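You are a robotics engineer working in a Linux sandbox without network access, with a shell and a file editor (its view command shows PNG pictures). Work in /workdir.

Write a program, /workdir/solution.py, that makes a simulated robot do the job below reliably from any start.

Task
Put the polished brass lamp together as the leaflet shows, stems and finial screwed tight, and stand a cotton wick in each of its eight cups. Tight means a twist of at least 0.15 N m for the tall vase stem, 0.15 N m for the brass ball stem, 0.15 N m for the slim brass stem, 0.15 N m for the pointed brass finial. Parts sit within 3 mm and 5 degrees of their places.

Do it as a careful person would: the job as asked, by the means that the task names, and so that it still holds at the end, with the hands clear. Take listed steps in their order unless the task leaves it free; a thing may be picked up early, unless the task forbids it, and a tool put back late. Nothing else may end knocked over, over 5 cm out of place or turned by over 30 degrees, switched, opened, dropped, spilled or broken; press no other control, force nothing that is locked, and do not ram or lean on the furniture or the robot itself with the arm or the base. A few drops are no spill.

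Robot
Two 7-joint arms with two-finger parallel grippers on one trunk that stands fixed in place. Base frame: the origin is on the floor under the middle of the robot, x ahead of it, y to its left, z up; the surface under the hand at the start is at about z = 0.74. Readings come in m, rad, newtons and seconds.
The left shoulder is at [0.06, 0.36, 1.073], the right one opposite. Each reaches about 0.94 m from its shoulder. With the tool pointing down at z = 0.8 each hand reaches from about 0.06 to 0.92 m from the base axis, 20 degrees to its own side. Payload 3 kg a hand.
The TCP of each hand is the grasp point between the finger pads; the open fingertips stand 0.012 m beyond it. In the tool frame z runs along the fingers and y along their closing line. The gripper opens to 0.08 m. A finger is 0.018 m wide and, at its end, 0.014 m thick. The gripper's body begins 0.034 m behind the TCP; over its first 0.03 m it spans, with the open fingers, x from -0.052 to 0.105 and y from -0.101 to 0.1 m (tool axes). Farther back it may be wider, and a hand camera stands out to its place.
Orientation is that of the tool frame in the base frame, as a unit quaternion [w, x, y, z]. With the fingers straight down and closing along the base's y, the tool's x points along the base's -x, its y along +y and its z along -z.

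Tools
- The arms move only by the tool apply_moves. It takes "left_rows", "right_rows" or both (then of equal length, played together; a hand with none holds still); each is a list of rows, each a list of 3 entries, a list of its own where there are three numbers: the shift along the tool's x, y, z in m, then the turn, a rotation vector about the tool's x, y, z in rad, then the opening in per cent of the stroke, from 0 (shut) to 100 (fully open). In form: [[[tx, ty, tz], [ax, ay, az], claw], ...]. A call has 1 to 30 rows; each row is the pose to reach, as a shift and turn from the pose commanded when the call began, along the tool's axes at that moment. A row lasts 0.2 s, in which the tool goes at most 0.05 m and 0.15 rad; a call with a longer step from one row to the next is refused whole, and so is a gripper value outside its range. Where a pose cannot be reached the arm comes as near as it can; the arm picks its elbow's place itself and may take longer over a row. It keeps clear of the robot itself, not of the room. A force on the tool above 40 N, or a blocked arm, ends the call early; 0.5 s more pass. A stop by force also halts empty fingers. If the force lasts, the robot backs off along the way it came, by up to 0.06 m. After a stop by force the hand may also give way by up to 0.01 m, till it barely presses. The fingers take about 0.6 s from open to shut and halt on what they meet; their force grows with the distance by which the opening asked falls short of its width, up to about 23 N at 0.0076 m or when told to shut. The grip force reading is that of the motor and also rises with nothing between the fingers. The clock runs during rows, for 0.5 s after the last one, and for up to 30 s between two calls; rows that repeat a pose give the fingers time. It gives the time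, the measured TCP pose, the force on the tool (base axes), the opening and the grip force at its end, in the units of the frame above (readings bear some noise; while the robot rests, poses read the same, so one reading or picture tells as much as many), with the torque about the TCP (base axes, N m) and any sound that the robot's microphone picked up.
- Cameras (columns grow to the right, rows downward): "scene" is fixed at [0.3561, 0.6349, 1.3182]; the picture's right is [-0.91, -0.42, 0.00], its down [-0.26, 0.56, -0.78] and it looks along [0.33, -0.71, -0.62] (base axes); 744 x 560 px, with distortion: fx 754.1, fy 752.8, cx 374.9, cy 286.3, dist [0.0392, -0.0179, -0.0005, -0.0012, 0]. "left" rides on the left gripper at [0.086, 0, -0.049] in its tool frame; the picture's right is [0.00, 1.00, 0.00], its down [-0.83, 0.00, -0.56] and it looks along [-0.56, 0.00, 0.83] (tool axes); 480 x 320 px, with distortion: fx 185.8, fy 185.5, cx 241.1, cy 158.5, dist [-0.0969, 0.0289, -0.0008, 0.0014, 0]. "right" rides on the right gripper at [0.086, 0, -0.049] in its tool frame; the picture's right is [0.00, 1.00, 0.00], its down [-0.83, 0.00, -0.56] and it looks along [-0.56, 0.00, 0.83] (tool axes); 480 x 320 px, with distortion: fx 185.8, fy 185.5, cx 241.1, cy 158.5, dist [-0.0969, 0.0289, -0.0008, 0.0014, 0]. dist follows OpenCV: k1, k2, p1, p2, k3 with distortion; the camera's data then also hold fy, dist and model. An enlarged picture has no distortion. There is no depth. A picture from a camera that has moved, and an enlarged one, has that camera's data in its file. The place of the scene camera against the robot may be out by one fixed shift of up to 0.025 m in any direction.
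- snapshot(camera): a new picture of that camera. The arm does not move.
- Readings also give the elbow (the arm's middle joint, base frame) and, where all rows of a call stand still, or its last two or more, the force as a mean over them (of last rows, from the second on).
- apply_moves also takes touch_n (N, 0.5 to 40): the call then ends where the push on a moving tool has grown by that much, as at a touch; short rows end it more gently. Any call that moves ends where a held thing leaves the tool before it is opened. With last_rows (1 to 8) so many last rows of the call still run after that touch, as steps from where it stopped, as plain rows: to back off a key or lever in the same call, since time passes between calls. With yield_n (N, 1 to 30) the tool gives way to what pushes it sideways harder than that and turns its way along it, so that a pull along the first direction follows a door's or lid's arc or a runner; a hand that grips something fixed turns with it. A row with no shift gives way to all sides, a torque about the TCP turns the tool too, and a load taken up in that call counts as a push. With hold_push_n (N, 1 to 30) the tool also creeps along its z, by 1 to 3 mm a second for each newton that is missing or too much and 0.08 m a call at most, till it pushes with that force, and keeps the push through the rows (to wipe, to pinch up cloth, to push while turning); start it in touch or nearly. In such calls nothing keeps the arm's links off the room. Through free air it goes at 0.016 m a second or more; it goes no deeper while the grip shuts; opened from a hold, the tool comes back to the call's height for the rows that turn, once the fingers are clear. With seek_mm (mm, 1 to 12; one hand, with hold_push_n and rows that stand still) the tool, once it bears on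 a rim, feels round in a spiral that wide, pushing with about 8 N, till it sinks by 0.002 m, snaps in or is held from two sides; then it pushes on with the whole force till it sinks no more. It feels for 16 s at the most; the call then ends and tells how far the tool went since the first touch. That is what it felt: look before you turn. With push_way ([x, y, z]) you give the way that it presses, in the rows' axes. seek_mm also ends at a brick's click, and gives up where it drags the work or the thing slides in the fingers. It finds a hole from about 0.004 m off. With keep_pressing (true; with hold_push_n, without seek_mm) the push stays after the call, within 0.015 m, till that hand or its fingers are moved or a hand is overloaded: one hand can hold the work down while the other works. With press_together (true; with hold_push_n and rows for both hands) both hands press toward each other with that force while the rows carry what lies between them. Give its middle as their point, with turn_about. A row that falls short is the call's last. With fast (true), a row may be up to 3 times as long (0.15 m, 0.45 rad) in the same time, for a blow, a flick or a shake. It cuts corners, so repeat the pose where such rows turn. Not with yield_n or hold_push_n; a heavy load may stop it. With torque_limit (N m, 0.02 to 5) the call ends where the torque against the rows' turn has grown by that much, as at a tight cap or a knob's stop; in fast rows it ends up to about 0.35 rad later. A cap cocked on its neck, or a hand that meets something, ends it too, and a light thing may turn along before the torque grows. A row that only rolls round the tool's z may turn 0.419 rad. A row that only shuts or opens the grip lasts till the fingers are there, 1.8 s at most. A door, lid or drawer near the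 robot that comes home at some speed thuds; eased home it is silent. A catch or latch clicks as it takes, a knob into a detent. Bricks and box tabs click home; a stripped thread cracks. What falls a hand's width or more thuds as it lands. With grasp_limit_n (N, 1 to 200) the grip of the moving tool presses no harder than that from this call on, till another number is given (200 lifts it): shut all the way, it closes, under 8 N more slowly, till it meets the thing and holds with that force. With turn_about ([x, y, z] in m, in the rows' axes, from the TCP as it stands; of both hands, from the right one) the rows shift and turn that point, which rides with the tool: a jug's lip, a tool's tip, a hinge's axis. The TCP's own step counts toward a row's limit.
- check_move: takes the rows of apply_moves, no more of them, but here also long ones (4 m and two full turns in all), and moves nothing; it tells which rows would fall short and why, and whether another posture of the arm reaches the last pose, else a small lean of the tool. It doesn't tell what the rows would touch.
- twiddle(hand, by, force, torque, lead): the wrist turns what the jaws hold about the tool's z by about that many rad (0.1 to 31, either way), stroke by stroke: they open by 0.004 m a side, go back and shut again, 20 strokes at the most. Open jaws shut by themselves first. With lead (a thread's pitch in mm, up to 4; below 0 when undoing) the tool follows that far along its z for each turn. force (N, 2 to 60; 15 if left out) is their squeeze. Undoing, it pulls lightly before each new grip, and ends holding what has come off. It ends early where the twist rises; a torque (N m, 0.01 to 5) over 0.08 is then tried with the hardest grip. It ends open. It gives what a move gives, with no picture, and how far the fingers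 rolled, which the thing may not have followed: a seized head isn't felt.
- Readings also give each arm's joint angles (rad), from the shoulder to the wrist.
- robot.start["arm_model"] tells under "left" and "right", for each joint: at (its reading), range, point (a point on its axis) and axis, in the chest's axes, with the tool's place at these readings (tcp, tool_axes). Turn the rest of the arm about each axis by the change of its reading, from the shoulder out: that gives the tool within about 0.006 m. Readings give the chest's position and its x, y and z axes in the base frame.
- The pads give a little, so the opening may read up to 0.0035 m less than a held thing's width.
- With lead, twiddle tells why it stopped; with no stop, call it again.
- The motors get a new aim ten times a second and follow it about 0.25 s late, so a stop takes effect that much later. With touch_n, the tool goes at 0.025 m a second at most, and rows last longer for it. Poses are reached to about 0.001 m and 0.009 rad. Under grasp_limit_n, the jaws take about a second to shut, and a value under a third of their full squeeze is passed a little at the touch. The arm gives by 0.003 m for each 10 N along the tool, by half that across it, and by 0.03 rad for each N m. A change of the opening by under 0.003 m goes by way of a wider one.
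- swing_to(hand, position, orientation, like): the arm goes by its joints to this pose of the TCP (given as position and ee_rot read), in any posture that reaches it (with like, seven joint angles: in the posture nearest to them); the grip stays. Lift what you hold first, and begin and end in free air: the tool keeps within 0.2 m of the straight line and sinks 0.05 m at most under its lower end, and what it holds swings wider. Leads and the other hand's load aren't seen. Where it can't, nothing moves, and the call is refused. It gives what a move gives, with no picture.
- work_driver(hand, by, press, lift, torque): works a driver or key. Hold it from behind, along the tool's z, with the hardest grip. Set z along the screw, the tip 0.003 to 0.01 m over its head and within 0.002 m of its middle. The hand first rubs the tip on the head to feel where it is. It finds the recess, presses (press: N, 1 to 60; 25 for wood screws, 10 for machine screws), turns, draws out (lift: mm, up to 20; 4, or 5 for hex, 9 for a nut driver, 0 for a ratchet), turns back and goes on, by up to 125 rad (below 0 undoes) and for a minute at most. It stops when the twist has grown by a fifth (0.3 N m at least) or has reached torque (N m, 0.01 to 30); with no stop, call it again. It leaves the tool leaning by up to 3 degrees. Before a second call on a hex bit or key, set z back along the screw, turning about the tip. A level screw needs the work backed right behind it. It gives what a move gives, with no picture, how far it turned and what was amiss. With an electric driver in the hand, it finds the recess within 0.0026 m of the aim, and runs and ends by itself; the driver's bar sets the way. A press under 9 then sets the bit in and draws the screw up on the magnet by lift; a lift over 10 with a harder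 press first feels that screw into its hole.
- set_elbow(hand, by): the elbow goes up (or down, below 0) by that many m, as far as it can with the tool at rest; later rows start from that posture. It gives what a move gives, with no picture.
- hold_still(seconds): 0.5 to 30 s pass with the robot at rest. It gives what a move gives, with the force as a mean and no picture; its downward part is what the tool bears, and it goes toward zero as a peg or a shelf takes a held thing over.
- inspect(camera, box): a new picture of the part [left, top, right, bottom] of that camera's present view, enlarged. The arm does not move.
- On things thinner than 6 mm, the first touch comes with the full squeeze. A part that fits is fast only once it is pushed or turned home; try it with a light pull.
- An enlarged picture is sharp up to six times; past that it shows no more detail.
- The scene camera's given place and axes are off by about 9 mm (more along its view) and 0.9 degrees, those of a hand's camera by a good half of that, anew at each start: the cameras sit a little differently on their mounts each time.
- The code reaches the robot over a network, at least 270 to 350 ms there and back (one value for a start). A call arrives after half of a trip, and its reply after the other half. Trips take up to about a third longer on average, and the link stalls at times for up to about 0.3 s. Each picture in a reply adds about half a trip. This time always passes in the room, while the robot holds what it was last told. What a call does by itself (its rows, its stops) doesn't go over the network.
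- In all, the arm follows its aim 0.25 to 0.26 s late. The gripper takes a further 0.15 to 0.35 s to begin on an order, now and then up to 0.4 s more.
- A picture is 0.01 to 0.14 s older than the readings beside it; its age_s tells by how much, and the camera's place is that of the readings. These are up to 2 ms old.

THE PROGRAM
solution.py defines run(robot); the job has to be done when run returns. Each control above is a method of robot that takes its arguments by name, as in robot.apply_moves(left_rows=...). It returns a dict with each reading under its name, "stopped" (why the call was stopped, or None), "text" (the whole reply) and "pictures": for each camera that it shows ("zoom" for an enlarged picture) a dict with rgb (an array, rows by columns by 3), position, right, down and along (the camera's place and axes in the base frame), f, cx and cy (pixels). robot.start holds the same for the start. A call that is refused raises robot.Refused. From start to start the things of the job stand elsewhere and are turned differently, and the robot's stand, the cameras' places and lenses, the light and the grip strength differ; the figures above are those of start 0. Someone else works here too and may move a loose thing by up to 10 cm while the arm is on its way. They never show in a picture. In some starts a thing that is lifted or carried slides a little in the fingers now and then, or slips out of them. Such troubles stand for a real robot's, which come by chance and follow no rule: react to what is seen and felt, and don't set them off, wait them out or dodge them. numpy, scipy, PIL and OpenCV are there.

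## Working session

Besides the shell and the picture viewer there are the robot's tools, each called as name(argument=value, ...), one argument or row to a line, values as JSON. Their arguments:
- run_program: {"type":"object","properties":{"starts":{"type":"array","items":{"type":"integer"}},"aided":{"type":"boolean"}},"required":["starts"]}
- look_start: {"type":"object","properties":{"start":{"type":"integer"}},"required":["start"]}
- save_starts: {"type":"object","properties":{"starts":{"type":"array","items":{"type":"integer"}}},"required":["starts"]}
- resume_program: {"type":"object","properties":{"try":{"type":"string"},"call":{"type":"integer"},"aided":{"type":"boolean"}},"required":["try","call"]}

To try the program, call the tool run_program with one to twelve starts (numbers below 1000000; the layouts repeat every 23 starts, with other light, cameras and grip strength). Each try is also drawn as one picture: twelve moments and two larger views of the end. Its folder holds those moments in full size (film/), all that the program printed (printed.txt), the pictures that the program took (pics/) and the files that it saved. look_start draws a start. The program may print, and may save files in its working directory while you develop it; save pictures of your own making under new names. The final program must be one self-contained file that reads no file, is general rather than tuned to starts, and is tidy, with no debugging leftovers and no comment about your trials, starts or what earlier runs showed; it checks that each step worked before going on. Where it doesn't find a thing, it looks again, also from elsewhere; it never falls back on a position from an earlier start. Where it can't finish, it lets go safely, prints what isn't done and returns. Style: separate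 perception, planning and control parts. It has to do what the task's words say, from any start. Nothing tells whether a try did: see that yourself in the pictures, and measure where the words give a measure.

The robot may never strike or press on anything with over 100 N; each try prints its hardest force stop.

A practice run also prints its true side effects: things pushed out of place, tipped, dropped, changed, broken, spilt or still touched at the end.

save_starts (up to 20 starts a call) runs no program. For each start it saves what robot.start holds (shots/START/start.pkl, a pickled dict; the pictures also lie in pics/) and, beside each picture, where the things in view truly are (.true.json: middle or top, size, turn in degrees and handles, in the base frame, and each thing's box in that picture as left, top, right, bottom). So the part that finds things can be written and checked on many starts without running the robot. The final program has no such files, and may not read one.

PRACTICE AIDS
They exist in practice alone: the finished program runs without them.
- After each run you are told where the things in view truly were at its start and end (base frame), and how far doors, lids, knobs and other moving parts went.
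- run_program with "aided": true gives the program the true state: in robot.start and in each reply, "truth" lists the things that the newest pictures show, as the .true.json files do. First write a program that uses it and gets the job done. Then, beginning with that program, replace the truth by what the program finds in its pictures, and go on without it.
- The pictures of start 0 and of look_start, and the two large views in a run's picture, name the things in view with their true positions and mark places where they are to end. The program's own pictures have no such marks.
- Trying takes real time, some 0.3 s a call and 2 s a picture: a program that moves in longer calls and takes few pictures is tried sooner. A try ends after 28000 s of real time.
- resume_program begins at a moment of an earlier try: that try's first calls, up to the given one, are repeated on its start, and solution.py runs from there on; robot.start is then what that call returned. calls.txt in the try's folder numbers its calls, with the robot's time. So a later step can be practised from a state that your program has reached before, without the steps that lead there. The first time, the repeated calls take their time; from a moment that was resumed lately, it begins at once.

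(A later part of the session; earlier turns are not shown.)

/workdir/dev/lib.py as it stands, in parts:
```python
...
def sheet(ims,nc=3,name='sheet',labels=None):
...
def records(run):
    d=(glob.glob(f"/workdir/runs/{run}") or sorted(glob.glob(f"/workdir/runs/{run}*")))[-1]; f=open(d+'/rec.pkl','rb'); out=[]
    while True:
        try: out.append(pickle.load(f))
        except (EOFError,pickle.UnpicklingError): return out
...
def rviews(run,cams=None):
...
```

View /workdir/runs/015_start11/film.png

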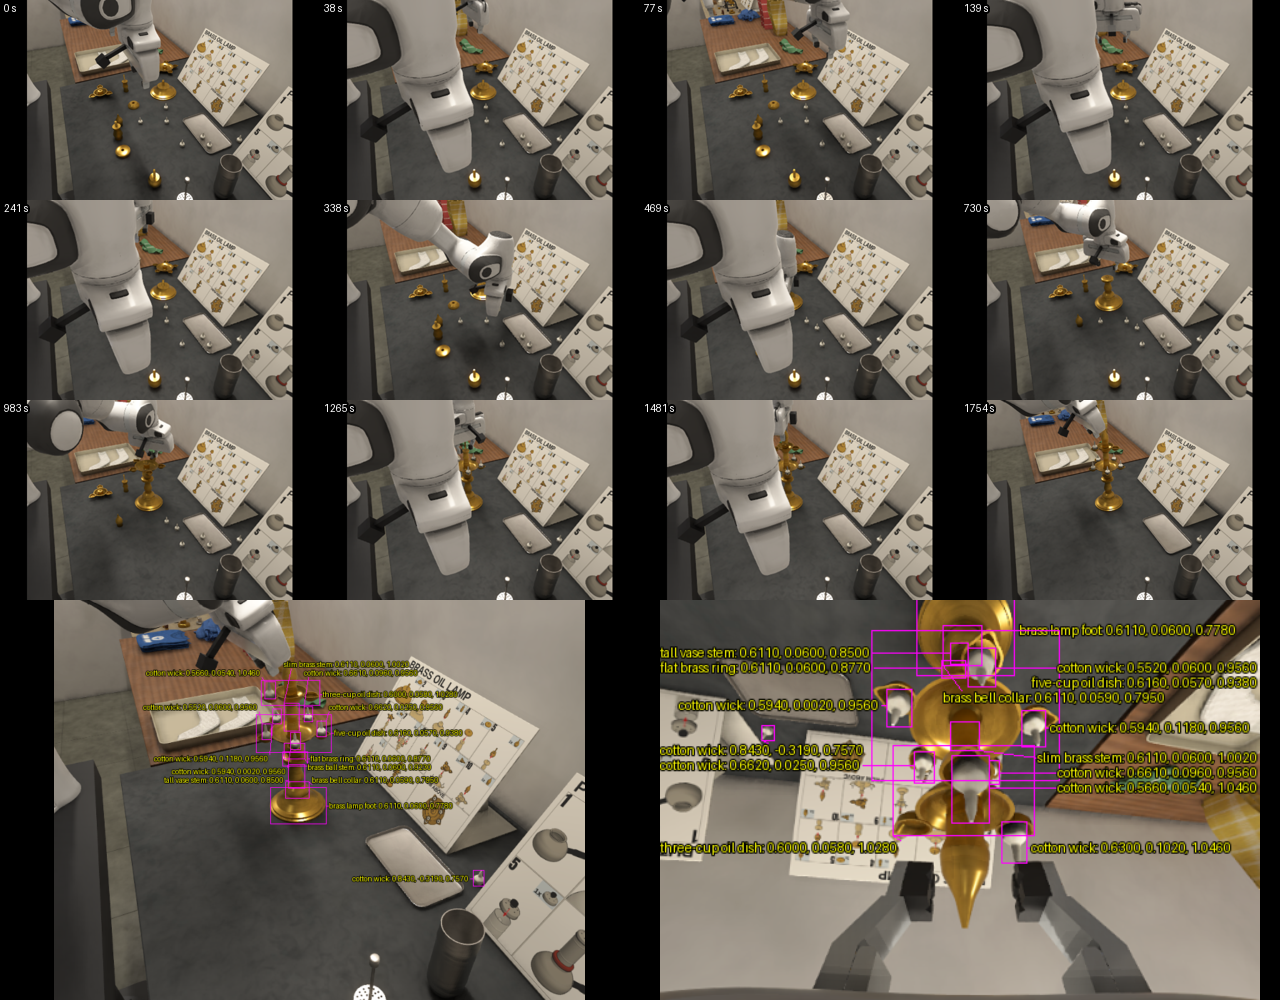

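```bash
cd /workdir; for s in 11 9 8 6; do echo "=== $s"; grep -E "twidd|> (rest|peck|PART|cup|WICK|SHIFT)" runs/015_start$s/log.txt | sed -e "s/{'hand.*}//" | cut -c1-260 | awk '/peck True/{n++; next} /peck False/{printf "pecks %d ",n; n=0; next} {print}'; done
```

```text
=== 11
> SHIFT cotton_wick[665.2 -21.6 744. ] 0 [ 650. -160.  740.]
> SHIFT bell_collar[534.4  65.  740. ] 0 [ 500. -130.  740.]
> SHIFT cotton_wick[ 691.1 -404.1  740. ] 0.4 [ 690. -400.  740.]
> SHIFT lamp_foot[708.8 104.6 740. ] 0 [610.  60. 740.]
> PART bell_collar[ 499.4 -130.1  740. ] right 0.4894
pecks 0 > rest [  0.48  -0.48 -30.96] 3.973e-05
> PART tall_vase_stem[ 416. -100.  740.] left 0.368
pecks 1 > rest [-0.11  0.49 -6.01] -8.089e-06
#273 656s twidd l n0 [0.6113, 0.0599, 0.8675] F [-0.1, 0.0, 0.1] w 0.048 0.1  ['fingers rolled: 18.71', 'strokes: 8', 'stopped: the twist at the wrist rose to the torque asked for']
> PART flat_ring[ 411.8 -179.5  740. ] right 0.5387
> rest [ -0.35   0.66 -24.85] 0.0001517
> PART ball_stem[ 471.5 -347.6  740. ] right 0.4173
pecks 2 > rest [ 0.28 -0.01 -6.06] -5.751e-05
#328 841s twidd r n0 [0.6111, 0.0598, 0.9315] F [0.7, 0.2, 0.6] w 0.0484 0.0  ['fingers rolled: 17.628', 'strokes: 7']
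#329 881s twidd r n0 [0.6111, 0.0596, 0.9314] F [0.2, 0.3, 0.1] w 0.0481 0.0  ['fingers rolled: 3.979', 'strokes: 4', 'stopped: the twist at the wrist rose to the torque asked for']
> PART five-cup_dish[814.7 311.8 740. ] left 0.4258
pecks 0 > rest [  0.93   0.11 -39.86] -0.0008632
> WICK cotton_wick[524.5 -60.9 744. ] right 0.2 0.8442
> cup [ 0.22 -0.54  2.35]
> WICK cotton_wick[ 628.7 -106.8  740. ] right 0 0.5318
> cup [ 0.89 -0.84 -0.09]
> WICK cotton_wick[ 650.8 -161.1  740. ] right 0 0.3815
> cup [ 0.61 -0.64  1.91]
> WICK cotton_wick[ 628.4 -246.9  744. ] right 0 0.4029
> cup [ 0.33 -0.11  0.37]
> WICK cotton_wick[ 719.2 -249.2  740. ] right 0 0.5235
> cup [0.88 0.38 1.77]
> PART slim_stem[537.1 199.5 740. ] left 0.5591
pecks 0 > rest [ 0.11 -1.24 -8.26] -0.002255
#472 1264s twidd l n0 [0.6109, 0.061, 1.0214] F [0.4, 0.5, -0.3] w 0.0449 0.1  ['fingers rolled: 19.548', 'strokes: 7']
#473 1303s twidd l n0 [0.6112, 0.0598, 1.0214] F [-0.3, -0.6, -0.5] w 0.0453 0.1  ['fingers rolled: 4.747', 'strokes: 4', 'stopped: the twist at the wrist rose to the torque asked for']
> PART three-cup_dish[411.3 220.5 740. ] left 0.4838
pecks 1 > rest [  0.51  -0.36 -39.28] -0.0002792
> PART finial[439.4 -33.1 740. ] left 0.3902
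> rest [-0.77  0.34 -4.23] 0.001774
#557 1551s twidd l n0 [0.611, 0.0595, 1.0775] F [-0.1, 0.6, -0.3] w 0.0475 0.0  ['fingers rolled: 19.548', 'strokes: 7']
#558 1617s twidd l n0 [0.6106, 0.0598, 1.0759] F [1.2, -0.1, 0.9] w 0.047 0.0  ['fingers rolled: 15.359', 'strokes: 6']
#559 1653s twidd l n0 [0.6108, 0.0599, 1.0759] F [0.0, -0.3, 0.2] w 0.0461 0.1  ['fingers rolled: 3.211', 'strokes: 4', 'stopped: the twist at the wrist rose to the torque asked for']
> WICK cotton_wick[ 719.  -296.7  740. ] right 0 0.7733
> cup [0.06 1.48 1.24]
> WICK cotton_wick[ 689.2 -400.8  740. ] right 0.4 1.759
> cup [ 0.1  -0.42  1.07]
=== 9
> SHIFT cotton_wick[572.9  23.1 740. ] 0 [470. 110. 740.]
> SHIFT cotton_wick[543.3 -42.  744. ] 0 [420.  80. 740.]
> SHIFT cotton_wick[ 707.  -398.2  740. ] 0.4 [ 580. -360.  740.]
> SHIFT slim_stem[864.1 291.8 740. ] 0.2 [630. 290. 740.]
> SHIFT lamp_foot[715.7 -43.6 740. ] 0 [620. -50. 740.]
> PART bell_collar[533.8 143.8 740. ] left 0.3908
pecks 0 > rest [  0.84   0.07 -30.89] 0.000106
> PART tall_vase_stem[455.   32.6 740. ] left 0.3689
pecks 0 > rest [-0.17 -0.37 -5.37] 0.0006329
#243 583s twidd l n0 [0.6223, -0.0503, 0.8677] F [0.7, 0.0, -0.3] w 0.0489 0.1  ['fingers rolled: 19.373', 'strokes: 7']
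#244 607s twidd l n0 [0.6221, -0.0502, 0.8679] F [0.4, 0.5, 0.2] w 0.0488 0.1  ['fingers rolled: 0.017', 'strokes: 2', 'stopped: the twist at the wrist rose to the torque asked for']
> PART flat_ring[ 569.3 -158.6  740. ] right 0.4682
pecks 0 > rest [  0.08  -0.43 -25.22] -0.0002173
> PART ball_stem[ 479.6 -108.6  740. ] right 0.3424
pecks 2 > rest [-0.28  0.49 -7.1 ] -0.001096
#297 781s twidd r n0 [0.622, -0.0514, 0.9321] F [0.3, 0.0, -0.3] w 0.0484 0.0  ['fingers rolled: 17.628', 'strokes: 7']
#298 820s twidd r n0 [0.622, -0.0506, 0.932] F [-0.6, 0.1, 0.5] w 0.0484 0.1  ['fingers rolled: 3.56', 'strokes: 4', 'stopped: the twist at the wrist rose to the torque asked for']
> PART five-cup_dish[720.9 195.2 740. ] left 0.5389
pecks 1 > rest [  0.37  -0.19 -34.23] 0.004774
> WICK cotton_wick[611.7  96.6 744. ] left 0.2 0.7501
> cup [-0.24  0.81  1.36]
> WICK cotton_wick[470.6 110.2 740. ] left 0 0.3945
> cup [ 0.57 -0.08  0.16]
> WICK cotton_wick[ 423.2 -172.6  744. ] right 0 0.506
> cup [-0.02  1.26  1.03]
> WICK cotton_wick[420.6  80.6 740. ] right 0 0.3759
> cup [-0.52  0.19  1.61]
> WICK cotton_wick[ 463.6 -234.1  744. ] right 0 0.4595
> cup [ 0.13  1.05 -0.24]
> PART slim_stem[629.7 289.9 740. ] left 0.3905
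pecks 0 > rest [-0.04 -1.01 -6.71] -0.0007089
#445 1207s twidd l n0 [0.6218, -0.0509, 1.0222] F [0.1, 1.1, 0.3] w 0.0455 0.1  ['fingers rolled: 19.199', 'strokes: 7']
#446 1270s twidd l n0 [0.6216, -0.0507, 1.0232] F [0.5, 0.2, 0.8] w 0.0455 0.1  ['fingers rolled: 12.566', 'strokes: 5']
#447 1340s twidd l n0 [0.6209, -0.0513, 1.0238] F [0.3, -0.3, 0.1] w 0.0454 0.0  ['fingers rolled: 15.708', 'strokes: 6']
#448 1408s twidd l n0 [0.6216, -0.0502, 1.0242] F [-0.2, 1.1, -0.4] w 0.0451 0.0  ['fingers rolled: 15.882', 'strokes: 6']
=== 8
> SHIFT cotton_wick[748.8  16.6 740. ] 0 [650. 220. 740.]
> SHIFT finial[567.1  66.3 740. ] 0 [450. 100. 740.]
> SHIFT cotton_wick[785.9 -17.  744. ] -0.4 [ 720. -210.  740.]
> SHIFT cotton_wick[ 689.1 -405.8  744. ] 0.4 [ 620. -360.  740.]
> SHIFT lamp_foot[644.1 -42.3 740. ] 0 [650.   0. 740.]
> PART bell_collar[518.1 152.2 740. ] left 0.5075
pecks 1 > rest [  0.05  -0.23 -31.25] -0.0002465
> PART tall_vase_stem[392.9 -39.3 740. ] left 0.3651
pecks 0 > rest [ 0.32 -0.76 -6.31] -0.0003067
#295 695s twidd l n0 [0.6506, 0.0012, 0.868] F [-0.4, -1.1, 0.4] w 0.049 0.1  ['fingers rolled: 19.373', 'strokes: 7']
#296 718s twidd l n0 [0.6507, 0.0008, 0.8682] F [-0.2, 0.7, 0.1] w 0.0491 0.0  ['fingers rolled: 0.035', 'strokes: 2', 'stopped: the twist at the wrist rose to the torque asked for']
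> PART flat_ring[ 462.3 -137.6  740. ] right 0.4108
pecks 1 > rest [  0.64   0.77 -24.84] 0.0001593
> PART ball_stem[ 517.3 -342.2  740. ] right 0.4057
pecks 0 > rest [ 0.19 -0.2  -6.33] -0.0003286
#346 892s twidd r n0 [0.6506, 0.0008, 0.9303] F [-1.0, 0.0, 0.4] w 0.0484 0.1  ['fingers rolled: 17.453', 'strokes: 7']
#347 948s twidd r n0 [0.6504, 0.0006, 0.9311] F [0.3, -0.4, -0.8] w 0.0484 0.1  ['fingers rolled: 6.37', 'strokes: 6', 'stopped: the twist at the wrist rose to the torque asked for']
> PART five-cup_dish[756.1 297.2 740. ] left 0.4254
> rest [  0.28  -1.25 -39.74] -0.000738
> WICK cotton_wick[516.6 -60.9 744. ] right 0.2 0.8255
> cup [-0.1  -0.05  0.66]
> WICK cotton_wick[ 621.6 -186.7  740. ] right 0 0.4544
> cup [-0.81 -0.02 -0.19]
> WICK cotton_wick[650.7 220.7 740. ] left 0 0.376
> cup [-1.56 -0.02  0.77]
> WICK cotton_wick[ 724.  -209.8  740. ] right 0 0.4263
=== 6
> SHIFT cotton_wick[740.1 -88.6 744. ] 0 [ 620. -250.  740.]
> SHIFT cotton_wick[759.7   8.6 744. ] 0.2 [590. 190. 740.]
> PART bell_collar[492.6  91.9 740. ] left 0.606
pecks 0 > rest [  1.02  -0.76 -30.52] 0.0004815
> PART tall_vase_stem[431.2 -95.4 740. ] left 0.3876
pecks 0 > rest [-0.09 -0.34 -5.87] 0.0001318
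#189 480s twidd l n0 [0.6166, -0.0272, 0.8656] F [-0.4, -0.2, 0.4] w 0.0484 0.1  ['fingers rolled: 19.548', 'strokes: 7']
#190 503s twidd l n0 [0.6161, -0.0273, 0.8649] F [-0.1, -0.3, 0.2] w 0.0484 0.1  ['fingers rolled: 0.384', 'strokes: 2', 'stopped: the twist at the wrist rose to the torque asked for']
> PART flat_ring[ 477.9 -182.1  740. ] right 0.4103
```

```bash
cd /workdir; f(){ grep -v "inspect$" runs/015_start$1/log.txt | sed -e "s/; the commanded.*//" | grep -v "^  " | cut -c1-200 | tail -$2; }; for a in "9 22" "8 22" "3 18" "5 14" "10 18" "6 8"; do echo "=== $a"; f $a; done
```

```text
=== 9 22
#435 1116s apply l n7 [0.6307, 0.29, 0.8156] F [0.3, -0.7, -2.5] w 0.0289 32.7  
#436 1119s apply l n10 [0.631, 0.2901, 0.919] F [0.2, 0.6, -2.9] w 0.0289 32.9  
#437 1124s apply l n23 [0.624, -0.0488, 1.0719] F [0.9, 0.7, -2.4] w 0.0289 33.3  
> hold slim_stem[ 622.8  -47.2 1003.5] P[ 623.3  -47.9 1002.4][-0.   0.4  0.1] 0.7983 0.7353 0.001413 P[ 0.8 -0.2 69.2][-0.3  0.4 39.8]
> sight five-cup_dish[622.3 -49.2 924. ] P[622.7 -50.2 924. ][  0.    0.  100.1] 0.7827
> stud ball_stem[622.7 -50.2 884. ] P[622.6 -50.2 884. ][0.  0.  0.1] 0.235
#440 1128s apply l n6 [0.6237, -0.0514, 1.0567] F [0.4, -0.8, -2.0] w 0.0289 33.5  
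#441 1131s apply l n10 [0.6241, -0.0516, 1.0329] F [-0.5, -0.4, -1.7] w 0.0289 33.2  
> hover [ 0.33 -0.16 -0.  ]
#442 1134s apply l n8 [0.6243, -0.0516, 1.0278] F [-1.1, -0.7, -3.0] w 0.0289 33.3 {'touch_n': 2.5} 
> peck False [ 0.53 -0.16 -3.31]
#443 1135s apply l n3 [0.6236, -0.0524, 1.0244] F [0.0, 0.4, 2.5] w 0.0288 32.5 {'touch_n': 8} 
> rest [-0.04 -1.01 -6.71] -0.0007089
#444 1137s apply l n1 [0.6236, -0.0524, 1.0244] F [-0.6, 0.9, 0.3] w 0.0377 0.1  
#445 1207s twidd l n0 [0.6218, -0.0509, 1.0222] F [0.1, 1.1, 0.3] w 0.0455 0.1 {'hand': 'left', 'by': 31, 'force': 15, 'torque': 0.25, 'lead': 1.25} ['fingers rolled: 19.199', 'strokes: 7']
#446 1270s twidd l n0 [0.6216, -0.0507, 1.0232] F [0.5, 0.2, 0.8] w 0.0455 0.1 {'hand': 'left', 'by': 31, 'force': 15, 'torque': 0.25, 'lead': 1.25} ['fingers rolled: 12.566', 'strokes: 5']
#447 1340s twidd l n0 [0.6209, -0.0513, 1.0238] F [0.3, -0.3, 0.1] w 0.0454 0.0 {'hand': 'left', 'by': 31, 'force': 15, 'torque': 0.25, 'lead': 1.25} ['fingers rolled: 15.708', 'strokes: 6']
#448 1408s twidd l n0 [0.6216, -0.0502, 1.0242] F [-0.2, 1.1, -0.4] w 0.0451 0.0 {'hand': 'left', 'by': 31, 'force': 15, 'torque': 0.25, 'lead': 1.25} ['fingers rolled: 15.882', 'strokes: 6']
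Traceback (most recent call last):
<run_path>.Trouble: the slim stem does not come tight

cpu 166.819337102
=== 8 22
#420 1119s apply l n10 [0.6505, 0.2204, 0.8703] F [-0.6, 0.2, -0.8] w 0.0181 7.2  
#421 1123s apply l n18 [0.6069, 0.0477, 1.0089] F [0.3, -0.4, 0.3] w 0.0181 7.4  
> hold cotton_wick[607.3  47.8 988.7] P[608.1  47.4 988. ][-0.1  0.4 10.1] 1 0.9464 0.001201 P[-1.3  0.1 20.6][-0.1  0.4 40.1]
> sight five-cup_dish[648.6  -0.1 924. ] P[648.2   1.7 924. ][  0.    0.  -12.8] 0.7544
#424 1129s apply l n12 [0.6064, 0.0488, 0.9686] F [0.1, 0.0, -0.4] w 0.0181 7.3  
> hover [-0.56  0.38  0.  ]
#425 1131s apply l n6 [0.6054, 0.0484, 0.9598] F [0.2, -0.4, -0.4] w 0.0181 6.8 {'touch_n': 3} 
> cup [-1.56 -0.02  0.77]
#426 1132s apply l n1 [0.6054, 0.0485, 0.9598] F [0.8, 1.0, -0.4] w 0.0322 0.1  
#427 1135s apply l n7 [0.606, 0.0481, 1.0048] F [0.1, 0.2, -0.3] w 0.0322 0.1  
> sight cotton_wick[607.3  48.3 939.2] P[606.   48.7 939.2][ 0.  0. -0.] 0.9777
== checkpoint 428 cpu 161
> WICK cotton_wick[ 724.  -209.8  740. ] right 0 0.4263
#429 1140s apply l n16 [0.3815, 0.4401, 1.1027] F [0.2, 0.2, -0.3] w 0.0322 0.0  
#430 1144s apply r n16 [0.7232, -0.209, 0.868] F [-0.8, 0.1, -0.3] w 0.0329 0.0  
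> sight cotton_wick[ 724.  -209.8  740. ] P[ 723.9 -210.   740. ][  -0.    -0.  -150.1] 0.485
#432 1147s apply r n7 [0.7236, -0.209, 0.7957] F [-0.5, 0.8, 0.3] w 0.0329 0.1  
> sight cotton_wick[ 723.9 -210.   740. ] P[ 724.1 -210.   740. ][  -0.    -0.  -150.1] 0.4067
Traceback (most recent call last):
<run_path>.Lost: the cotton wick is not where it was

cpu 160.14980880299998
=== 3 18
#192 396s apply l n10 [0.7099, 0.3102, 0.8846] F [-0.3, -0.5, -4.5] w 0.0255 30.2  
> hold five-cup_dish[711.1 310.6 848.6] P[711.4 310.5 848.4][-0.2 -0.2 59.7] 0.5914 0.5928 0.0003121 P[ 5.5  0.3 35.3][ 6.5 10.  65.9]
#194 400s apply l n10 [0.7093, 0.3106, 0.7843] F [-0.6, 0.0, -5.2] w 0.0255 30.2  
#195 403s apply l n12 [0.7095, 0.3103, 0.776] F [-0.9, 0.3, -2.9] w 0.0255 30.1 {'touch_n': 5} ['stopped in row 8 (left hand): the force on the tool changed by as much as was asked
#196 405s apply l n1 [0.709, 0.3104, 0.7759] F [-0.1, 0.1, -0.7] w 0.0399 0.0  
#197 407s apply l n9 [0.7085, 0.3103, 0.8447] F [-0.1, -0.3, -0.1] w 0.0399 0.0  
> sight five-cup_dish[711.  310.3 740. ] P[710.7 310.8 740. ][ 0.   0.  59.6] 0.6858
== checkpoint 198 cpu 128
#199 415s apply l n15 [0.3807, 0.4365, 1.1015] F [0.1, -1.2, 0.8] w 0.0399 0.1  
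> SHIFT cotton_wick[ 797.4 -151.8  740. ] 0.2 [ 710. -290.  740.]
#200 420s apply r n18 [0.7968, -0.1514, 0.8703] F [-0.5, 0.2, 0.6] w 0.0321 0.0  
> sight cotton_wick[ 797.4 -151.8  740. ] P[ 798.1 -152.7  740. ][ 0.  0. -0.] 0.6883
#202 423s apply r n7 [0.7987, -0.1536, 0.7979] F [0.1, -0.3, 0.8] w 0.0321 0.1  
> sight cotton_wick[ 798.1 -152.7  740. ] P[ 799.9 -152.5  740. ][ 0.  0. -0.] 0.3395
Traceback (most recent call last):
<run_path>.Lost: the cotton wick is not where it was

cpu 130.20509628300002
=== 5 14
> sight bell_collar[727.7  63.6 740. ] P[727.7  63.3 740. ][0. 0. 0.] 0.9636
#152 322s apply l n7 [0.7276, 0.063, 0.79] F [0.2, 0.2, -0.2] w 0.0702 0.1  
> sight bell_collar[727.7  63.3 740. ] P[727.3  63.4 740. ][0. 0. 0.] 0.9821
> both bell_collar[727.3  63.4 740. ] P[727.6  63.3 739.8][ 0.  0. -0.] 0.9758
#154 326s apply l n10 [0.7277, 0.0638, 0.7538] F [0.6, -0.1, 0.5] w 0.0702 0.1 {'touch_n': 6} 
#155 328s apply l n1 [0.7277, 0.0638, 0.7539] F [-0.6, -0.7, 0.0] w 0.0556 28.3 {'grasp_limit_n': 200} 
> gripped bell_collar[727.3  63.4 740. ] P[726.9  63.1 740. ][0. 0. 0.] 0.9868
> held bell_collar[726.9  63.1 740. ] P[ 0.5 -0.9 14. ][ 0.1  0.2 30.1] 0.9868
#157 330s apply l n7 [0.7273, 0.0636, 0.7616] F [0.5, -0.3, -1.3] w 0.0556 28.2  
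#158 333s apply l n10 [0.728, 0.0628, 0.8635] F [0.1, 0.7, -0.2] w 0.0 22.1  ['stopped in row 10 (left hand): the held thing left the tool
Traceback (most recent call last):
<run_path>.Stopped: stopped in row 10 (left hand): the held thing left the tool

cpu 131.84494997599998
=== 10 18
#139 275s apply r n1 [0.7871, -0.1712, 0.761] F [0.6, 1.2, 3.3] w 0.0183 9.4 {'grasp_limit_n': 8} 
> gripped cotton_wick[ 787.  -170.9  740.6] P[ 786.3 -170.7  740.6][0. 0. 0.] 0.8655
> held cotton_wick[ 786.3 -170.7  740.6] P[ 0.8  0.5 20.5][ 0.2 -0.2 -0. ] 0.8655
#141 278s apply r n7 [0.7869, -0.1712, 0.768] F [0.3, 0.7, -0.2] w 0.0178 9.0  
#142 281s apply r n10 [0.7867, -0.1705, 0.8699] F [-0.1, 0.6, -0.2] w 0.0179 8.6  
#143 284s apply r n11 [0.73, -0.3004, 0.8704] F [0.9, 0.8, -0.1] w 0.018 9.0  
> hold cotton_wick[ 729.5 -299.3  850.3] P[ 730.2 -300.4  849.1][ -0.5  -0.  -50. ] 0.9907 0.8785 0.001813 P[-0.5  0.3 21.8][-0.3 -0.2 -0.1]
#145 289s apply r n17 [0.7299, -0.3004, 0.8719] F [-0.8, -0.3, 0.4] w 0.018 8.5  
> hold cotton_wick[ 730.  -299.9  850.3] P[ 730.2 -299.8  850.2][-0.  -0.2 49.8] 0.9996 1 0.0003189 P[-0.8  0.2 21.9][-0.3 -0.1 -0.1]
#147 292s apply r n10 [0.7304, -0.3004, 0.7705] F [-0.3, 1.0, 0.3] w 0.018 8.3  
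#148 294s apply r n6 [0.7305, -0.3004, 0.7651] F [0.0, -0.5, 0.5] w 0.0178 9.2 {'touch_n': 3} ['stopped in row 6 (right hand): the force on the tool changed by as much as was asked
#149 296s apply r n1 [0.7306, -0.3004, 0.7651] F [0.0, 0.6, -0.1] w 0.0332 0.1  
#150 298s apply r n9 [0.7301, -0.3005, 0.8343] F [0.6, -0.4, -0.6] w 0.0332 0.1  
> sight cotton_wick[ 730.5 -299.8  740. ] P[ 731.9 -298.4  740. ][ 0.   0.  49.8] 0.1666
Traceback (most recent call last):
<run_path>.Lost: the cotton wick is not where it was

cpu 117.195355276
=== 6 8
#195 518s apply r n14 [0.4789, -0.1824, 0.863] F [-0.5, 0.1, 0.3] w 0.0698 0.1  
> sight flat_ring[ 477.9 -182.1  740. ] P[ 477.7 -182.5  740. ][ 0.  0. -0.] 0.9519
#197 521s apply r n7 [0.4779, -0.1826, 0.7905] F [0.4, 0.1, -0.9] w 0.0698 0.0  
> sight flat_ring[ 477.7 -182.5  740. ] P[ 477.7 -183.6  740. ][ 0.  0. -0.] 0
Traceback (most recent call last):
<run_path>.Lost: the flat ring is not where it was

cpu 138.14098117700001
```

```bash
cd /workdir; cat > dev/tr.py <<'EOF'
# print changes of the true state through a run
exec(open('/workdir/dev/lib.py').read())
R=records(sys.argv[1]); last={}; keys=sys.argv[2:]
for n,(name,kw,r,tag) in enumerate(R):
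    if isinstance(r,str) or not r.get('truth'): continue
    for t in r['truth']:
        if 'wick' in t['name'] or (keys and not any(k in t['name'] for k in keys)): continue
        v=(tuple(t['centre']),t['yaw'],tuple(t['foot_top_z']))
        o=last.get(t['name'])
        if o is None or np.abs(np.array(o[0])-v[0]).max()>.0015 or abs(o[1]-v[1])>1.5:
            if o: print(n,name,t['name'],v,{k:x for k,x in t.items() if k not in('name','centre','yaw','foot_top_z','size','box','boxes')})
            last[t['name']]=v
EOF
python dev/tr.py 015_start9 foot vase ball five slim | tail -32 | cut -c1-200; python - <<'EOF'
exec(open('/workdir/dev/lib.py').read())
R=records('015_start9')
for n in (445,446,448): print(R[n][2]['text'][:900]); print({k:v for k,v in R[n][2].items() if not k.startswith(('right','chest','text','truth'))})
print(R[448][2]['truth'][0])
EOF
```

```text
289 apply_moves brass ball stem ((0.623, -0.052, 0.934), 89.0, (0.894, 0.974)) {'tilt': 1}
290 apply_moves brass ball stem ((0.623, -0.052, 0.937), 89.0, (0.897, 0.977)) {'tilt': 1}
294 apply_moves brass ball stem ((0.622, -0.051, 0.932), 89.0, (0.892, 0.972)) {'tilt': 1}
295 apply_moves brass ball stem ((0.622, -0.051, 0.928), 89.0, (0.888, 0.967)) {'tilt': 0}
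297 twiddle brass ball stem ((0.622, -0.051, 0.924), 156.0, (0.884, 0.963)) {'tilt': 0}
298 twiddle brass lamp foot ((0.622, -0.051, 0.778), 64.0, (0.74, 0.816)) {'tilt': 0}
298 twiddle tall vase stem ((0.622, -0.051, 0.85), 124.0, (0.805, 0.895)) {'tilt': 0}
298 twiddle brass ball stem ((0.622, -0.051, 0.923), 75.0, (0.884, 0.963)) {'tilt': 0}
310 apply_moves five-cup oil dish ((0.713, 0.196, 0.762), -90.0, (0.748, 0.776)) {'tilt': 0}
311 apply_moves five-cup oil dish ((0.714, 0.195, 0.863), -90.0, (0.849, 0.877)) {'tilt': 0}
312 apply_moves five-cup oil dish ((0.644, -0.074, 1.017), -26.0, (1.003, 1.031)) {'tilt': 0}
317 apply_moves five-cup oil dish ((0.618, -0.054, 1.002), -26.0, (0.988, 1.017)) {'tilt': 0}
318 apply_moves five-cup oil dish ((0.619, -0.055, 0.98), -26.0, (0.965, 0.995)) {'tilt': 1}
319 apply_moves five-cup oil dish ((0.619, -0.055, 0.976), -26.0, (0.962, 0.991)) {'tilt': 0}
320 apply_moves five-cup oil dish ((0.618, -0.056, 0.98), -26.0, (0.966, 0.995)) {'tilt': 0}
323 apply_moves five-cup oil dish ((0.619, -0.056, 0.974), -26.0, (0.959, 0.989)) {'tilt': 0}
324 apply_moves five-cup oil dish ((0.619, -0.056, 0.943), -26.0, (0.929, 0.958)) {'tilt': 0}
325 apply_moves five-cup oil dish ((0.619, -0.056, 0.938), -26.0, (0.924, 0.952)) {'tilt': 0}
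435 apply_moves slim brass stem ((0.629, 0.29, 0.798), -159.0, (0.747, 0.848)) {'tilt': 0}
436 apply_moves slim brass stem ((0.629, 0.291, 0.901), -159.0, (0.85, 0.952)) {'tilt': 0}
437 apply_moves slim brass stem ((0.622, -0.047, 1.054), 171.0, (1.003, 1.105)) {'tilt': 0}
440 apply_moves slim brass stem ((0.622, -0.05, 1.039), 171.0, (0.988, 1.09)) {'tilt': 0}
441 apply_moves slim brass stem ((0.622, -0.05, 1.015), 171.0, (0.964, 1.066)) {'tilt': 0}
442 apply_moves slim brass stem ((0.623, -0.05, 1.01), 171.0, (0.959, 1.06)) {'tilt': 0}
443 apply_moves slim brass stem ((0.622, -0.051, 1.006), 170.0, (0.956, 1.057)) {'tilt': 0}
445 twiddle slim brass stem ((0.622, -0.051, 1.002), 161.0, (0.952, 1.053)) {'tilt': 0}
446 twiddle five-cup oil dish ((0.619, -0.056, 0.938), -28.0, (0.924, 0.952)) {'tilt': 0}
446 twiddle brass ball stem ((0.622, -0.051, 0.923), 73.0, (0.884, 0.963)) {'tilt': 0}
446 twiddle slim brass stem ((0.622, -0.051, 1.002), 155.0, (0.952, 1.053)) {'tilt': 0}
447 twiddle tall vase stem ((0.622, -0.051, 0.85), 122.0, (0.805, 0.895)) {'tilt': 0}
447 twiddle slim brass stem ((0.622, -0.051, 1.002), 153.0, (0.952, 1.053)) {'tilt': 0}
448 twiddle five-cup oil dish ((0.619, -0.056, 0.938), -30.0, (0.924, 0.952)) {'tilt': 0}
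time: 1206.8
left_position: [0.6218, -0.0509, 1.0222]
left_ee_rot: [0.0, 0.867, -0.498, 0.003]
left_ft_force: [0.1, 1.1, 0.3]
left_mean force: [0.2, -0.16, 0.28]
left_ft_torque: [0.05, 0.01, -0.03]
left_grip_width: 0.0455
left_grip_force: 0.1
left_joint angles: [0.065, 0.62, 0.742, 1.484, -0.436, 1.203, -3.313]
left_elbow: [0.2879, 0.2879, 1.294]
right_position: [0.3808, -0.4427, 1.0992]
right_ee_rot: [-0.001, -0.002, 1.0, 0.003]
right_ft_force: [-0.2, 0.4, 0.3]
right_mean force: [0.02, -0.03, 0.18]
right_ft_torque: [0.06, 0.01, 0.01]
right_grip_width: 0.0322
right_grip_force: 0.0
right_joint angles: [-0.086, -0.721, -0.147, 2.646, -0.096, 1.215, -0.168]
right_elbow: [-0.0856, -0.3619, 1.3627]
chest position: [-0.0, 0.0001, 1.073]
chest axes: [[1.0, 0.0, 0.0], [0.0, 1.0, 0.0], [0.0, 0.0, 1.0]]
fingers rolled: 19.199
strokes: 7
{'stopped': None, 'time': 1206.8, 'left_position': [0.6218, -0.0509, 1.0222], 'left_ee_rot': [0.0, 0.867, -0.498, 0.003], 'left_ft_force': [0.1, 1.1, 0.3], 'left_mean force': [0.2, -0.16, 0.28], 'left_ft_torque': [0.05, 0.01, -0.03], 'left_grip_width': 0.0455, 'left_grip_force': 0.1, 'left_joint angles': [0.065, 0.62, 0.742, 1.484, -0.436, 1.203, -3.313], 'left_elbow': [0.2879, 0.2879, 1.294], 'fingers rolled': 19.199, 'strokes': 7, 'pictures': {}}
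time: 1270.0
left_position: [0.6216, -0.0507, 1.0232]
left_ee_rot: [0.0, 0.87, -0.493, 0.001]
left_ft_force: [0.5, 0.2, 0.8]
left_mean force: [0.09, -0.15, -0.03]
left_ft_torque: [-0.01, 0.0, -0.03]
left_grip_width: 0.0455
left_grip_force: 0.1
left_joint angles: [0.059, 0.625, 0.754, 1.477, -0.442, 1.213, -3.3]
left_elbow: [0.2898, 0.2896, 1.2925]
right_position: [0.3808, -0.4427, 1.0992]
right_ee_rot: [-0.001, -0.002, 1.0, 0.003]
right_ft_force: [-0.3, 0.6, -0.2]
right_mean force: [-0.01, 0.26, 0.01]
right_ft_torque: [0.0, 0.0, 0.0]
right_grip_width: 0.0322
right_grip_force: 0.0
right_joint angles: [-0.086, -0.721, -0.147, 2.646, -0.096, 1.215, -0.168]
right_elbow: [-0.0856, -0.3619, 1.3627]
chest position: [-0.0, 0.0001, 1.073]
chest axes: [[1.0, 0.0, 0.0], [0.0, 1.0, 0.0], [0.0, 0.0, 1.0]]
fingers rolled: 12.566
strokes: 5
{'stopped': None, 'time': 1270.0, 'left_position': [0.6216, -0.0507, 1.0232], 'left_ee_rot': [0.0, 0.87, -0.493, 0.001], 'left_ft_force': [0.5, 0.2, 0.8], 'left_mean force': [0.09, -0.15, -0.03], 'left_ft_torque': [-0.01, 0.0, -0.03], 'left_grip_width': 0.0455, 'left_grip_force': 0.1, 'left_joint angles': [0.059, 0.625, 0.754, 1.477, -0.442, 1.213, -3.3], 'left_elbow': [0.2898, 0.2896, 1.2925], 'fingers rolled': 12.566, 'strokes': 5, 'pictures': {}}
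time: 1408.2
left_position: [0.6216, -0.0502, 1.0242]
left_ee_rot: [0.0, 0.826, -0.564, 0.006]
left_ft_force: [-0.2, 1.1, -0.4]
left_mean force: [0.14, 0.01, -0.07]
left_ft_torque: [0.04, 0.02, -0.04]
left_grip_width: 0.0451
left_grip_force: 0.0
left_joint angles: [0.033, 0.627, 0.784, 1.492, -0.461, 1.201, -3.456]
left_elbow: [0.2914, 0.2949, 1.2955]
right_position: [0.3808, -0.4427, 1.0992]
right_ee_rot: [-0.001, -0.002, 1.0, 0.003]
right_ft_force: [0.0, 0.2, -0.6]
right_mean force: [0.06, -0.21, -0.02]
right_ft_torque: [-0.02, 0.0, 0.01]
right_grip_width: 0.0322
right_grip_force: 0.1
right_joint angles: [-0.086, -0.721, -0.147, 2.646, -0.096, 1.215, -0.168]
right_elbow: [-0.0856, -0.3619, 1.3627]
chest position: [-0.0, 0.0001, 1.073]
chest axes: [[1.0, 0.0, 0.0], [0.0, 1.0, 0.0], [0.0, 0.0, 1.0]]
fingers rolled: 15.882
strokes: 6
{'stopped': None, 'time': 1408.2, 'left_position': [0.6216, -0.0502, 1.0242], 'left_ee_rot': [0.0, 0.826, -0.564, 0.006], 'left_ft_force': [-0.2, 1.1, -0.4], 'left_mean force': [0.14, 0.01, -0.07], 'left_ft_torque': [0.04, 0.02, -0.04], 'left_grip_width': 0.0451, 'left_grip_force': 0.0, 'left_joint angles': [0.033, 0.627, 0.784, 1.492, -0.461, 1.201, -3.456], 'left_elbow': [0.2914, 0.2949, 1.2955], 'fingers rolled': 15.882, 'strokes': 6, 'pictures': {}}
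{'name': 'brass lamp foot', 'centre': [0.622, -0.051, 0.778], 'size': [0.136, 0.136, 0.076], 'yaw': 63.0, 'tilt': 0, 'foot_top_z': [0.74, 0.816]}
```

```bash
cd /workdir; python dev/tr.py 015_start11 foot five three finial | awk '$1>355' | cut -c1-150 | grep -v "finial.*apply" | tail -62; sed -n '/PART finial/,/checkpoint/p' runs/015_start11/log.txt | grep -E "^> |touch" | cut -c1-150 | tail -62
```

```text
472 twiddle five-cup oil dish ((0.617, 0.057, 0.938), 57.0, (0.924, 0.952)) {'tilt': 0}
473 twiddle five-cup oil dish ((0.616, 0.057, 0.938), 54.0, (0.924, 0.952)) {'tilt': 0}
484 apply_moves three-cup oil dish ((0.401, 0.216, 0.761), -68.0, (0.746, 0.776)) {'tilt': 1}
485 apply_moves three-cup oil dish ((0.4, 0.215, 0.864), -68.0, (0.849, 0.879)) {'tilt': 1}
486 apply_moves three-cup oil dish ((0.625, 0.042, 1.107), -80.0, (1.092, 1.122)) {'tilt': 1}
489 apply_moves three-cup oil dish ((0.6, 0.059, 1.093), -81.0, (1.078, 1.108)) {'tilt': 1}
490 apply_moves three-cup oil dish ((0.6, 0.059, 1.07), -81.0, (1.055, 1.084)) {'tilt': 1}
491 apply_moves three-cup oil dish ((0.601, 0.059, 1.065), -81.0, (1.05, 1.08)) {'tilt': 1}
492 apply_moves three-cup oil dish ((0.6, 0.058, 1.069), -81.0, (1.054, 1.084)) {'tilt': 1}
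497 apply_moves three-cup oil dish ((0.6, 0.058, 1.063), -81.0, (1.048, 1.078)) {'tilt': 1}
498 apply_moves three-cup oil dish ((0.6, 0.058, 1.028), -81.0, (1.013, 1.043)) {'tilt': 1}
> PART finial[439.4 -33.1 740. ] left 0.3902
> sight finial[439.4 -33.1 740. ] P[439.  -32.9 740. ][ 0.  0. -0.] 0.9
> sight finial[439.  -32.9 740. ] P[438.9 -32.7 740. ][ 0.  0. -0.] 0.8569
> both finial[438.9 -32.7 740. ] P[439.  -32.8 739.9][ 0.  0. -0.] 0.8689
#507 1379s apply l n10 [0.4386, -0.0323, 0.7709] F [1.1, 0.1, 0.0] w 0.0446 0.1 {'touch_n': 6} 
> gripped finial[438.9 -32.7 740. ] P[438.4 -32.5 740. ][ 0.  0. -0.] 0.8438
> held finial[438.4 -32.5 740. ] P[-0.2 -0.6 30.4][ 0.   0.2 20.1] 0.8438
> hold finial[ 609.2   59.9 1094.1] P[ 608.9   59.9 1094.3][ 0.4  1.  -9.9] 0.8889 0.8214 0.000339 P[ 0.1 -0.7 30.2][-0.   1.  20.2]
> sight three-cup_dish[ 610.3   59.9 1014. ] P[ 610.4   59.7 1014. ][ 0.   0.  66.2] 0.7306
> stud slim_stem[610.4  59.7 952. ] P[610.4  59.6 952. ][ 0.  0. 30.] 0.2961
> hover [ 0.41 -0.08 -0.  ]
#517 1401s apply l n8 [0.6108, 0.0602, 1.0818] F [-0.8, -0.2, -1.6] w 0.0301 39.0 {'touch_n': 2.5} ['stopped in row 7 (left hand): the force on the to
> peck True [ 0.31 -0.08 -1.57]
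> hold finial[ 611.4   59.3 1055.1] P[ 610.4   59.5 1055.6][ 0.2  1.6 -9.8] 0.884 0.7976 0.001159 P[ 0.9 -0.9 29.9][-0.   1.8 20.2]
> hover [ 0.01 -0.88 -0.  ]
> hover [ 0.71  0.22 -0.  ]
> hover [-0.49  0.62  0.  ]
> hover [-0.59 -0.28  0.  ]
#524 1416s apply l n8 [0.6111, 0.06, 1.0818] F [-0.3, -0.2, -0.3] w 0.0301 38.9 {'touch_n': 2.5} ['stopped in row 8 (left hand): the force on the tool
> peck True [ 0.61 -0.28 -1.57]
> hold finial[ 610.3   59.7 1055.5] P[ 609.4   59.9 1056.1][ 0.1  1.3 -9.9] 0.8803 0.7713 0.001076 P[ 0.7 -0.9 29.8][-0.1  1.5 20.2]
> hover [-0.68 -0.07 -0.  ]
> hover [ 0.3   0.13 -0.  ]
#529 1426s apply l n8 [0.6106, 0.0608, 1.0818] F [-1.8, -0.4, 0.7] w 0.0301 38.5 {'touch_n': 2.5} ['stopped in row 6 (left hand): the force on the too
> peck True [-0.15  0.55 -1.02]
> hold finial[ 610.2   60.4 1056.6] P[ 610.2   60.5 1056.6][  0.2   0.2 -10.2] 0.85 0.8483 7.598e-05 P[ 0.8 -0.8 29.8][ 0.1  1.7 20.1]
> hover [ 0.3  -0.47 -0.  ]
> hover [-0.9  -0.87 -0.  ]
> hover [-0.5   1.93 -0.  ]
> hover [ 0.9  -0.27 -0.  ]
#536 1440s apply l n8 [0.6112, 0.0598, 1.0824] F [0.8, 0.1, -0.5] w 0.0301 39.4 {'touch_n': 2.5} ['stopped in row 5 (left hand): the force on the tool
> peck True [ 0.5  -0.47 -0.42]
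> hold finial[ 610.3   59.1 1056.5] P[ 610.1   59.2 1056.4][  0.3   0.6 -10.2] 0.8235 0.824 0.0002144 P[ 0.9 -0.8 29.9][ 0.1  2.1 20.2]
> hover [-0.45 -0.06 -0.  ]
> hover [-0.15 -0.46  0.  ]
> hover [0.35 2.14 0.  ]
> hover [ 0.3  -0.47 -0.  ]
#543 1455s apply l n8 [0.6104, 0.0597, 1.0825] F [-0.6, -0.1, -2.1] w 0.0301 38.8 {'touch_n': 2.5} ['stopped in row 6 (left hand): the force on the to
> peck True [-0.35 -0.55 -0.32]
> hold finial[ 610.1   58.7 1056.3] P[ 610.    58.7 1056.2][  0.1   0.  -10.2] 0.9242 0.907 0.0001119 P[ 0.8 -0.9 29.8][ 0.   1.6 20.2]
> hover [-0.35 -0.75 -0.  ]
> hover [ 0.75  0.45 -0.  ]
> hover [-0.7  -0.07 -0.  ]
> hover [ 0.71 -0.47 -0.  ]
#550 1470s apply l n8 [0.6105, 0.0601, 1.082] F [0.1, 0.4, -0.2] w 0.0301 38.7 {'touch_n': 2.5} ['stopped in row 7 (left hand): the force on the tool 
> peck True [-0.25 -0.16 -0.82]
> hold finial[ 609.    60.6 1056.1] P[ 609.1   60.6 1056. ][-0.1 -0.  -9.7] 0.8647 0.8835 0.0001677 P[ 0.6 -0.9 30. ][-0.1  1.5 20.2]
> hover [-0.19  0.33  0.  ]
#554 1478s apply l n8 [0.6098, 0.0605, 1.0786] F [-0.2, -0.8, -3.3] w 0.0301 39.2 {'touch_n': 2.5} ['stopped in row 8 (left hand): the force on the to
> peck True [-0.85  0.4  -4.22]
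#555 1479s apply l n3 [0.6098, 0.0604, 1.0786] F [0.2, -0.1, -0.7] w 0.03 39.1 {'touch_n': 8} ['stopped in row 3 (left hand): the force on the tool ch
> rest [-0.77  0.34 -4.23] 0.001774
> sight finial[ 610.4   59.6 1042. ] P[ 610.5   60.6 1042. ][ 0.   0.  -9.7] 0.7902
```

```bash
cd /workdir; grep -h "> hold" runs/015_start*/log.txt | awk '{for(i=1;i<=NF;i++) if($i ~ /^0\.00[2-9]|^0\.0[1-9]/) print}' | cut -c1-170; python dev/tr.py 015_start5 | cut -c1-140;  python dev/tr.py 015_start6 ring| cut -c1-140; tail -12 runs/015_start0/log.txt | cut -c1-200; grep -E "SHIFT" runs/015_start{0,3,5,10}/log.txt
```

```text
141 apply_moves brass lamp foot ((0.593, 0.021, 0.781), 158.0, (0.742, 0.819)) {'tilt': 0}
142 apply_moves brass lamp foot ((0.593, 0.021, 0.827), 158.0, (0.789, 0.865)) {'tilt': 0}
143 apply_moves brass lamp foot ((0.59, 0.051, 0.829), 158.0, (0.791, 0.868)) {'tilt': 0}
145 apply_moves brass lamp foot ((0.591, 0.051, 0.788), 159.0, (0.75, 0.827)) {'tilt': 0}
146 apply_moves brass lamp foot ((0.591, 0.051, 0.778), 159.0, (0.74, 0.816)) {'tilt': 0}
157 apply_moves brass bell collar ((0.727, 0.064, 0.757), 1.0, (0.747, 0.767)) {'tilt': 0}
158 apply_moves brass bell collar ((0.723, 0.06, 0.75), 7.0, (0.74, 0.76)) {'tilt': 0}
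197 apply_moves flat brass ring ((0.573, -0.202, 0.747), 15.0, (0.74, 0.754)) {'tilt': 0}
    ~~~~~~~~~~~^^^^^^^^^^^^^^^^^^^^^^^^^^^
  File "solution.py", line 1785, in take
    hand.travel(over(HOVER), self.bench.space())
    ~~~~~~~~~~~^^^^^^^^^^^^^^^^^^^^^^^^^^^^^^^^^
  File "solution.py", line 1541, in travel
    self.move(*space.route(self.arm, self.aim, goal, max(self.opening, self.width), load), pace=pace)
               ~~~~~~~~~~~^^^^^^^^^^^^^^^^^^^^^^^^^^^^^^^^^^^^^^^^^^^^^^^^^^^^^^^^^^^^^^^
  File "solution.py", line 1205, in route
    raise NoWay(f"the {arm.side} arm finds no free way")
<run_path>.NoWay: the right arm finds no free way

cpu 121.658287993
runs/015_start0/log.txt:> SHIFT bell_collar[826.1 -11.2 740. ] -0.6 [ 660. -280.  740.]
runs/015_start0/log.txt:> SHIFT cotton_wick[ 826.1 -105.4  740. ] 0.2 [ 760. -210.  740.]
runs/015_start3/log.txt:> SHIFT finial[599.3  48.  740. ] 0 [610. 100. 740.]
runs/015_start3/log.txt:> SHIFT cotton_wick[858.2 -14.7 744. ] -0.75 [640. 150. 740.]
runs/015_start3/log.txt:> SHIFT cotton_wick[ 780. -119.  744.] 0 [ 720. -240.  740.]
runs/015_start3/log.txt:> SHIFT five-cup_dish[842.4 258.2 740. ] 0.2 [710. 310. 740.]
runs/015_start3/log.txt:> SHIFT cotton_wick[ 797.4 -151.8  740. ] 0.2 [ 710. -290.  740.]
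runs/015_start5/log.txt:> SHIFT cotton_wick[ 817.8 -292.8  740. ] 0.4 [ 620. -290.  740.]
runs/015_start5/log.txt:> SHIFT lamp_foot[593.8  20.8 740. ] 0 [590.  50. 740.]
runs/015_start10/log.txt:> SHIFT cotton_wick[779.  -24.2 744. ] 0.2 [ 730. -250.  740.]
runs/015_start10/log.txt:> SHIFT cotton_wick[ 786.2 -172.7  744. ] 0 [ 730. -300.  740.]
```

```bash
cd /workdir; cat > dev/v1.py <<'EOF'
exec(open('/workdir/dev/lib.py').read())
ims=[];labs=[]
for a in sys.argv[1:]:
    run,ns=a.split(':'); V,_=rviews(run)
    for n in ns.split(','):
        v=V[int(n)] if int(n)<0 else next(v for v in V if v.n==int(n)); ims.append(v.rgb); labs.append(f'{run} #{v.n}')
sheet(ims,3,labels=labs)
EOF
python dev/v1.py 015_start3:-2,-1 015_start8:-2,-1 015_start10:-1 015_start6:-1
```

```text
(no output)
```

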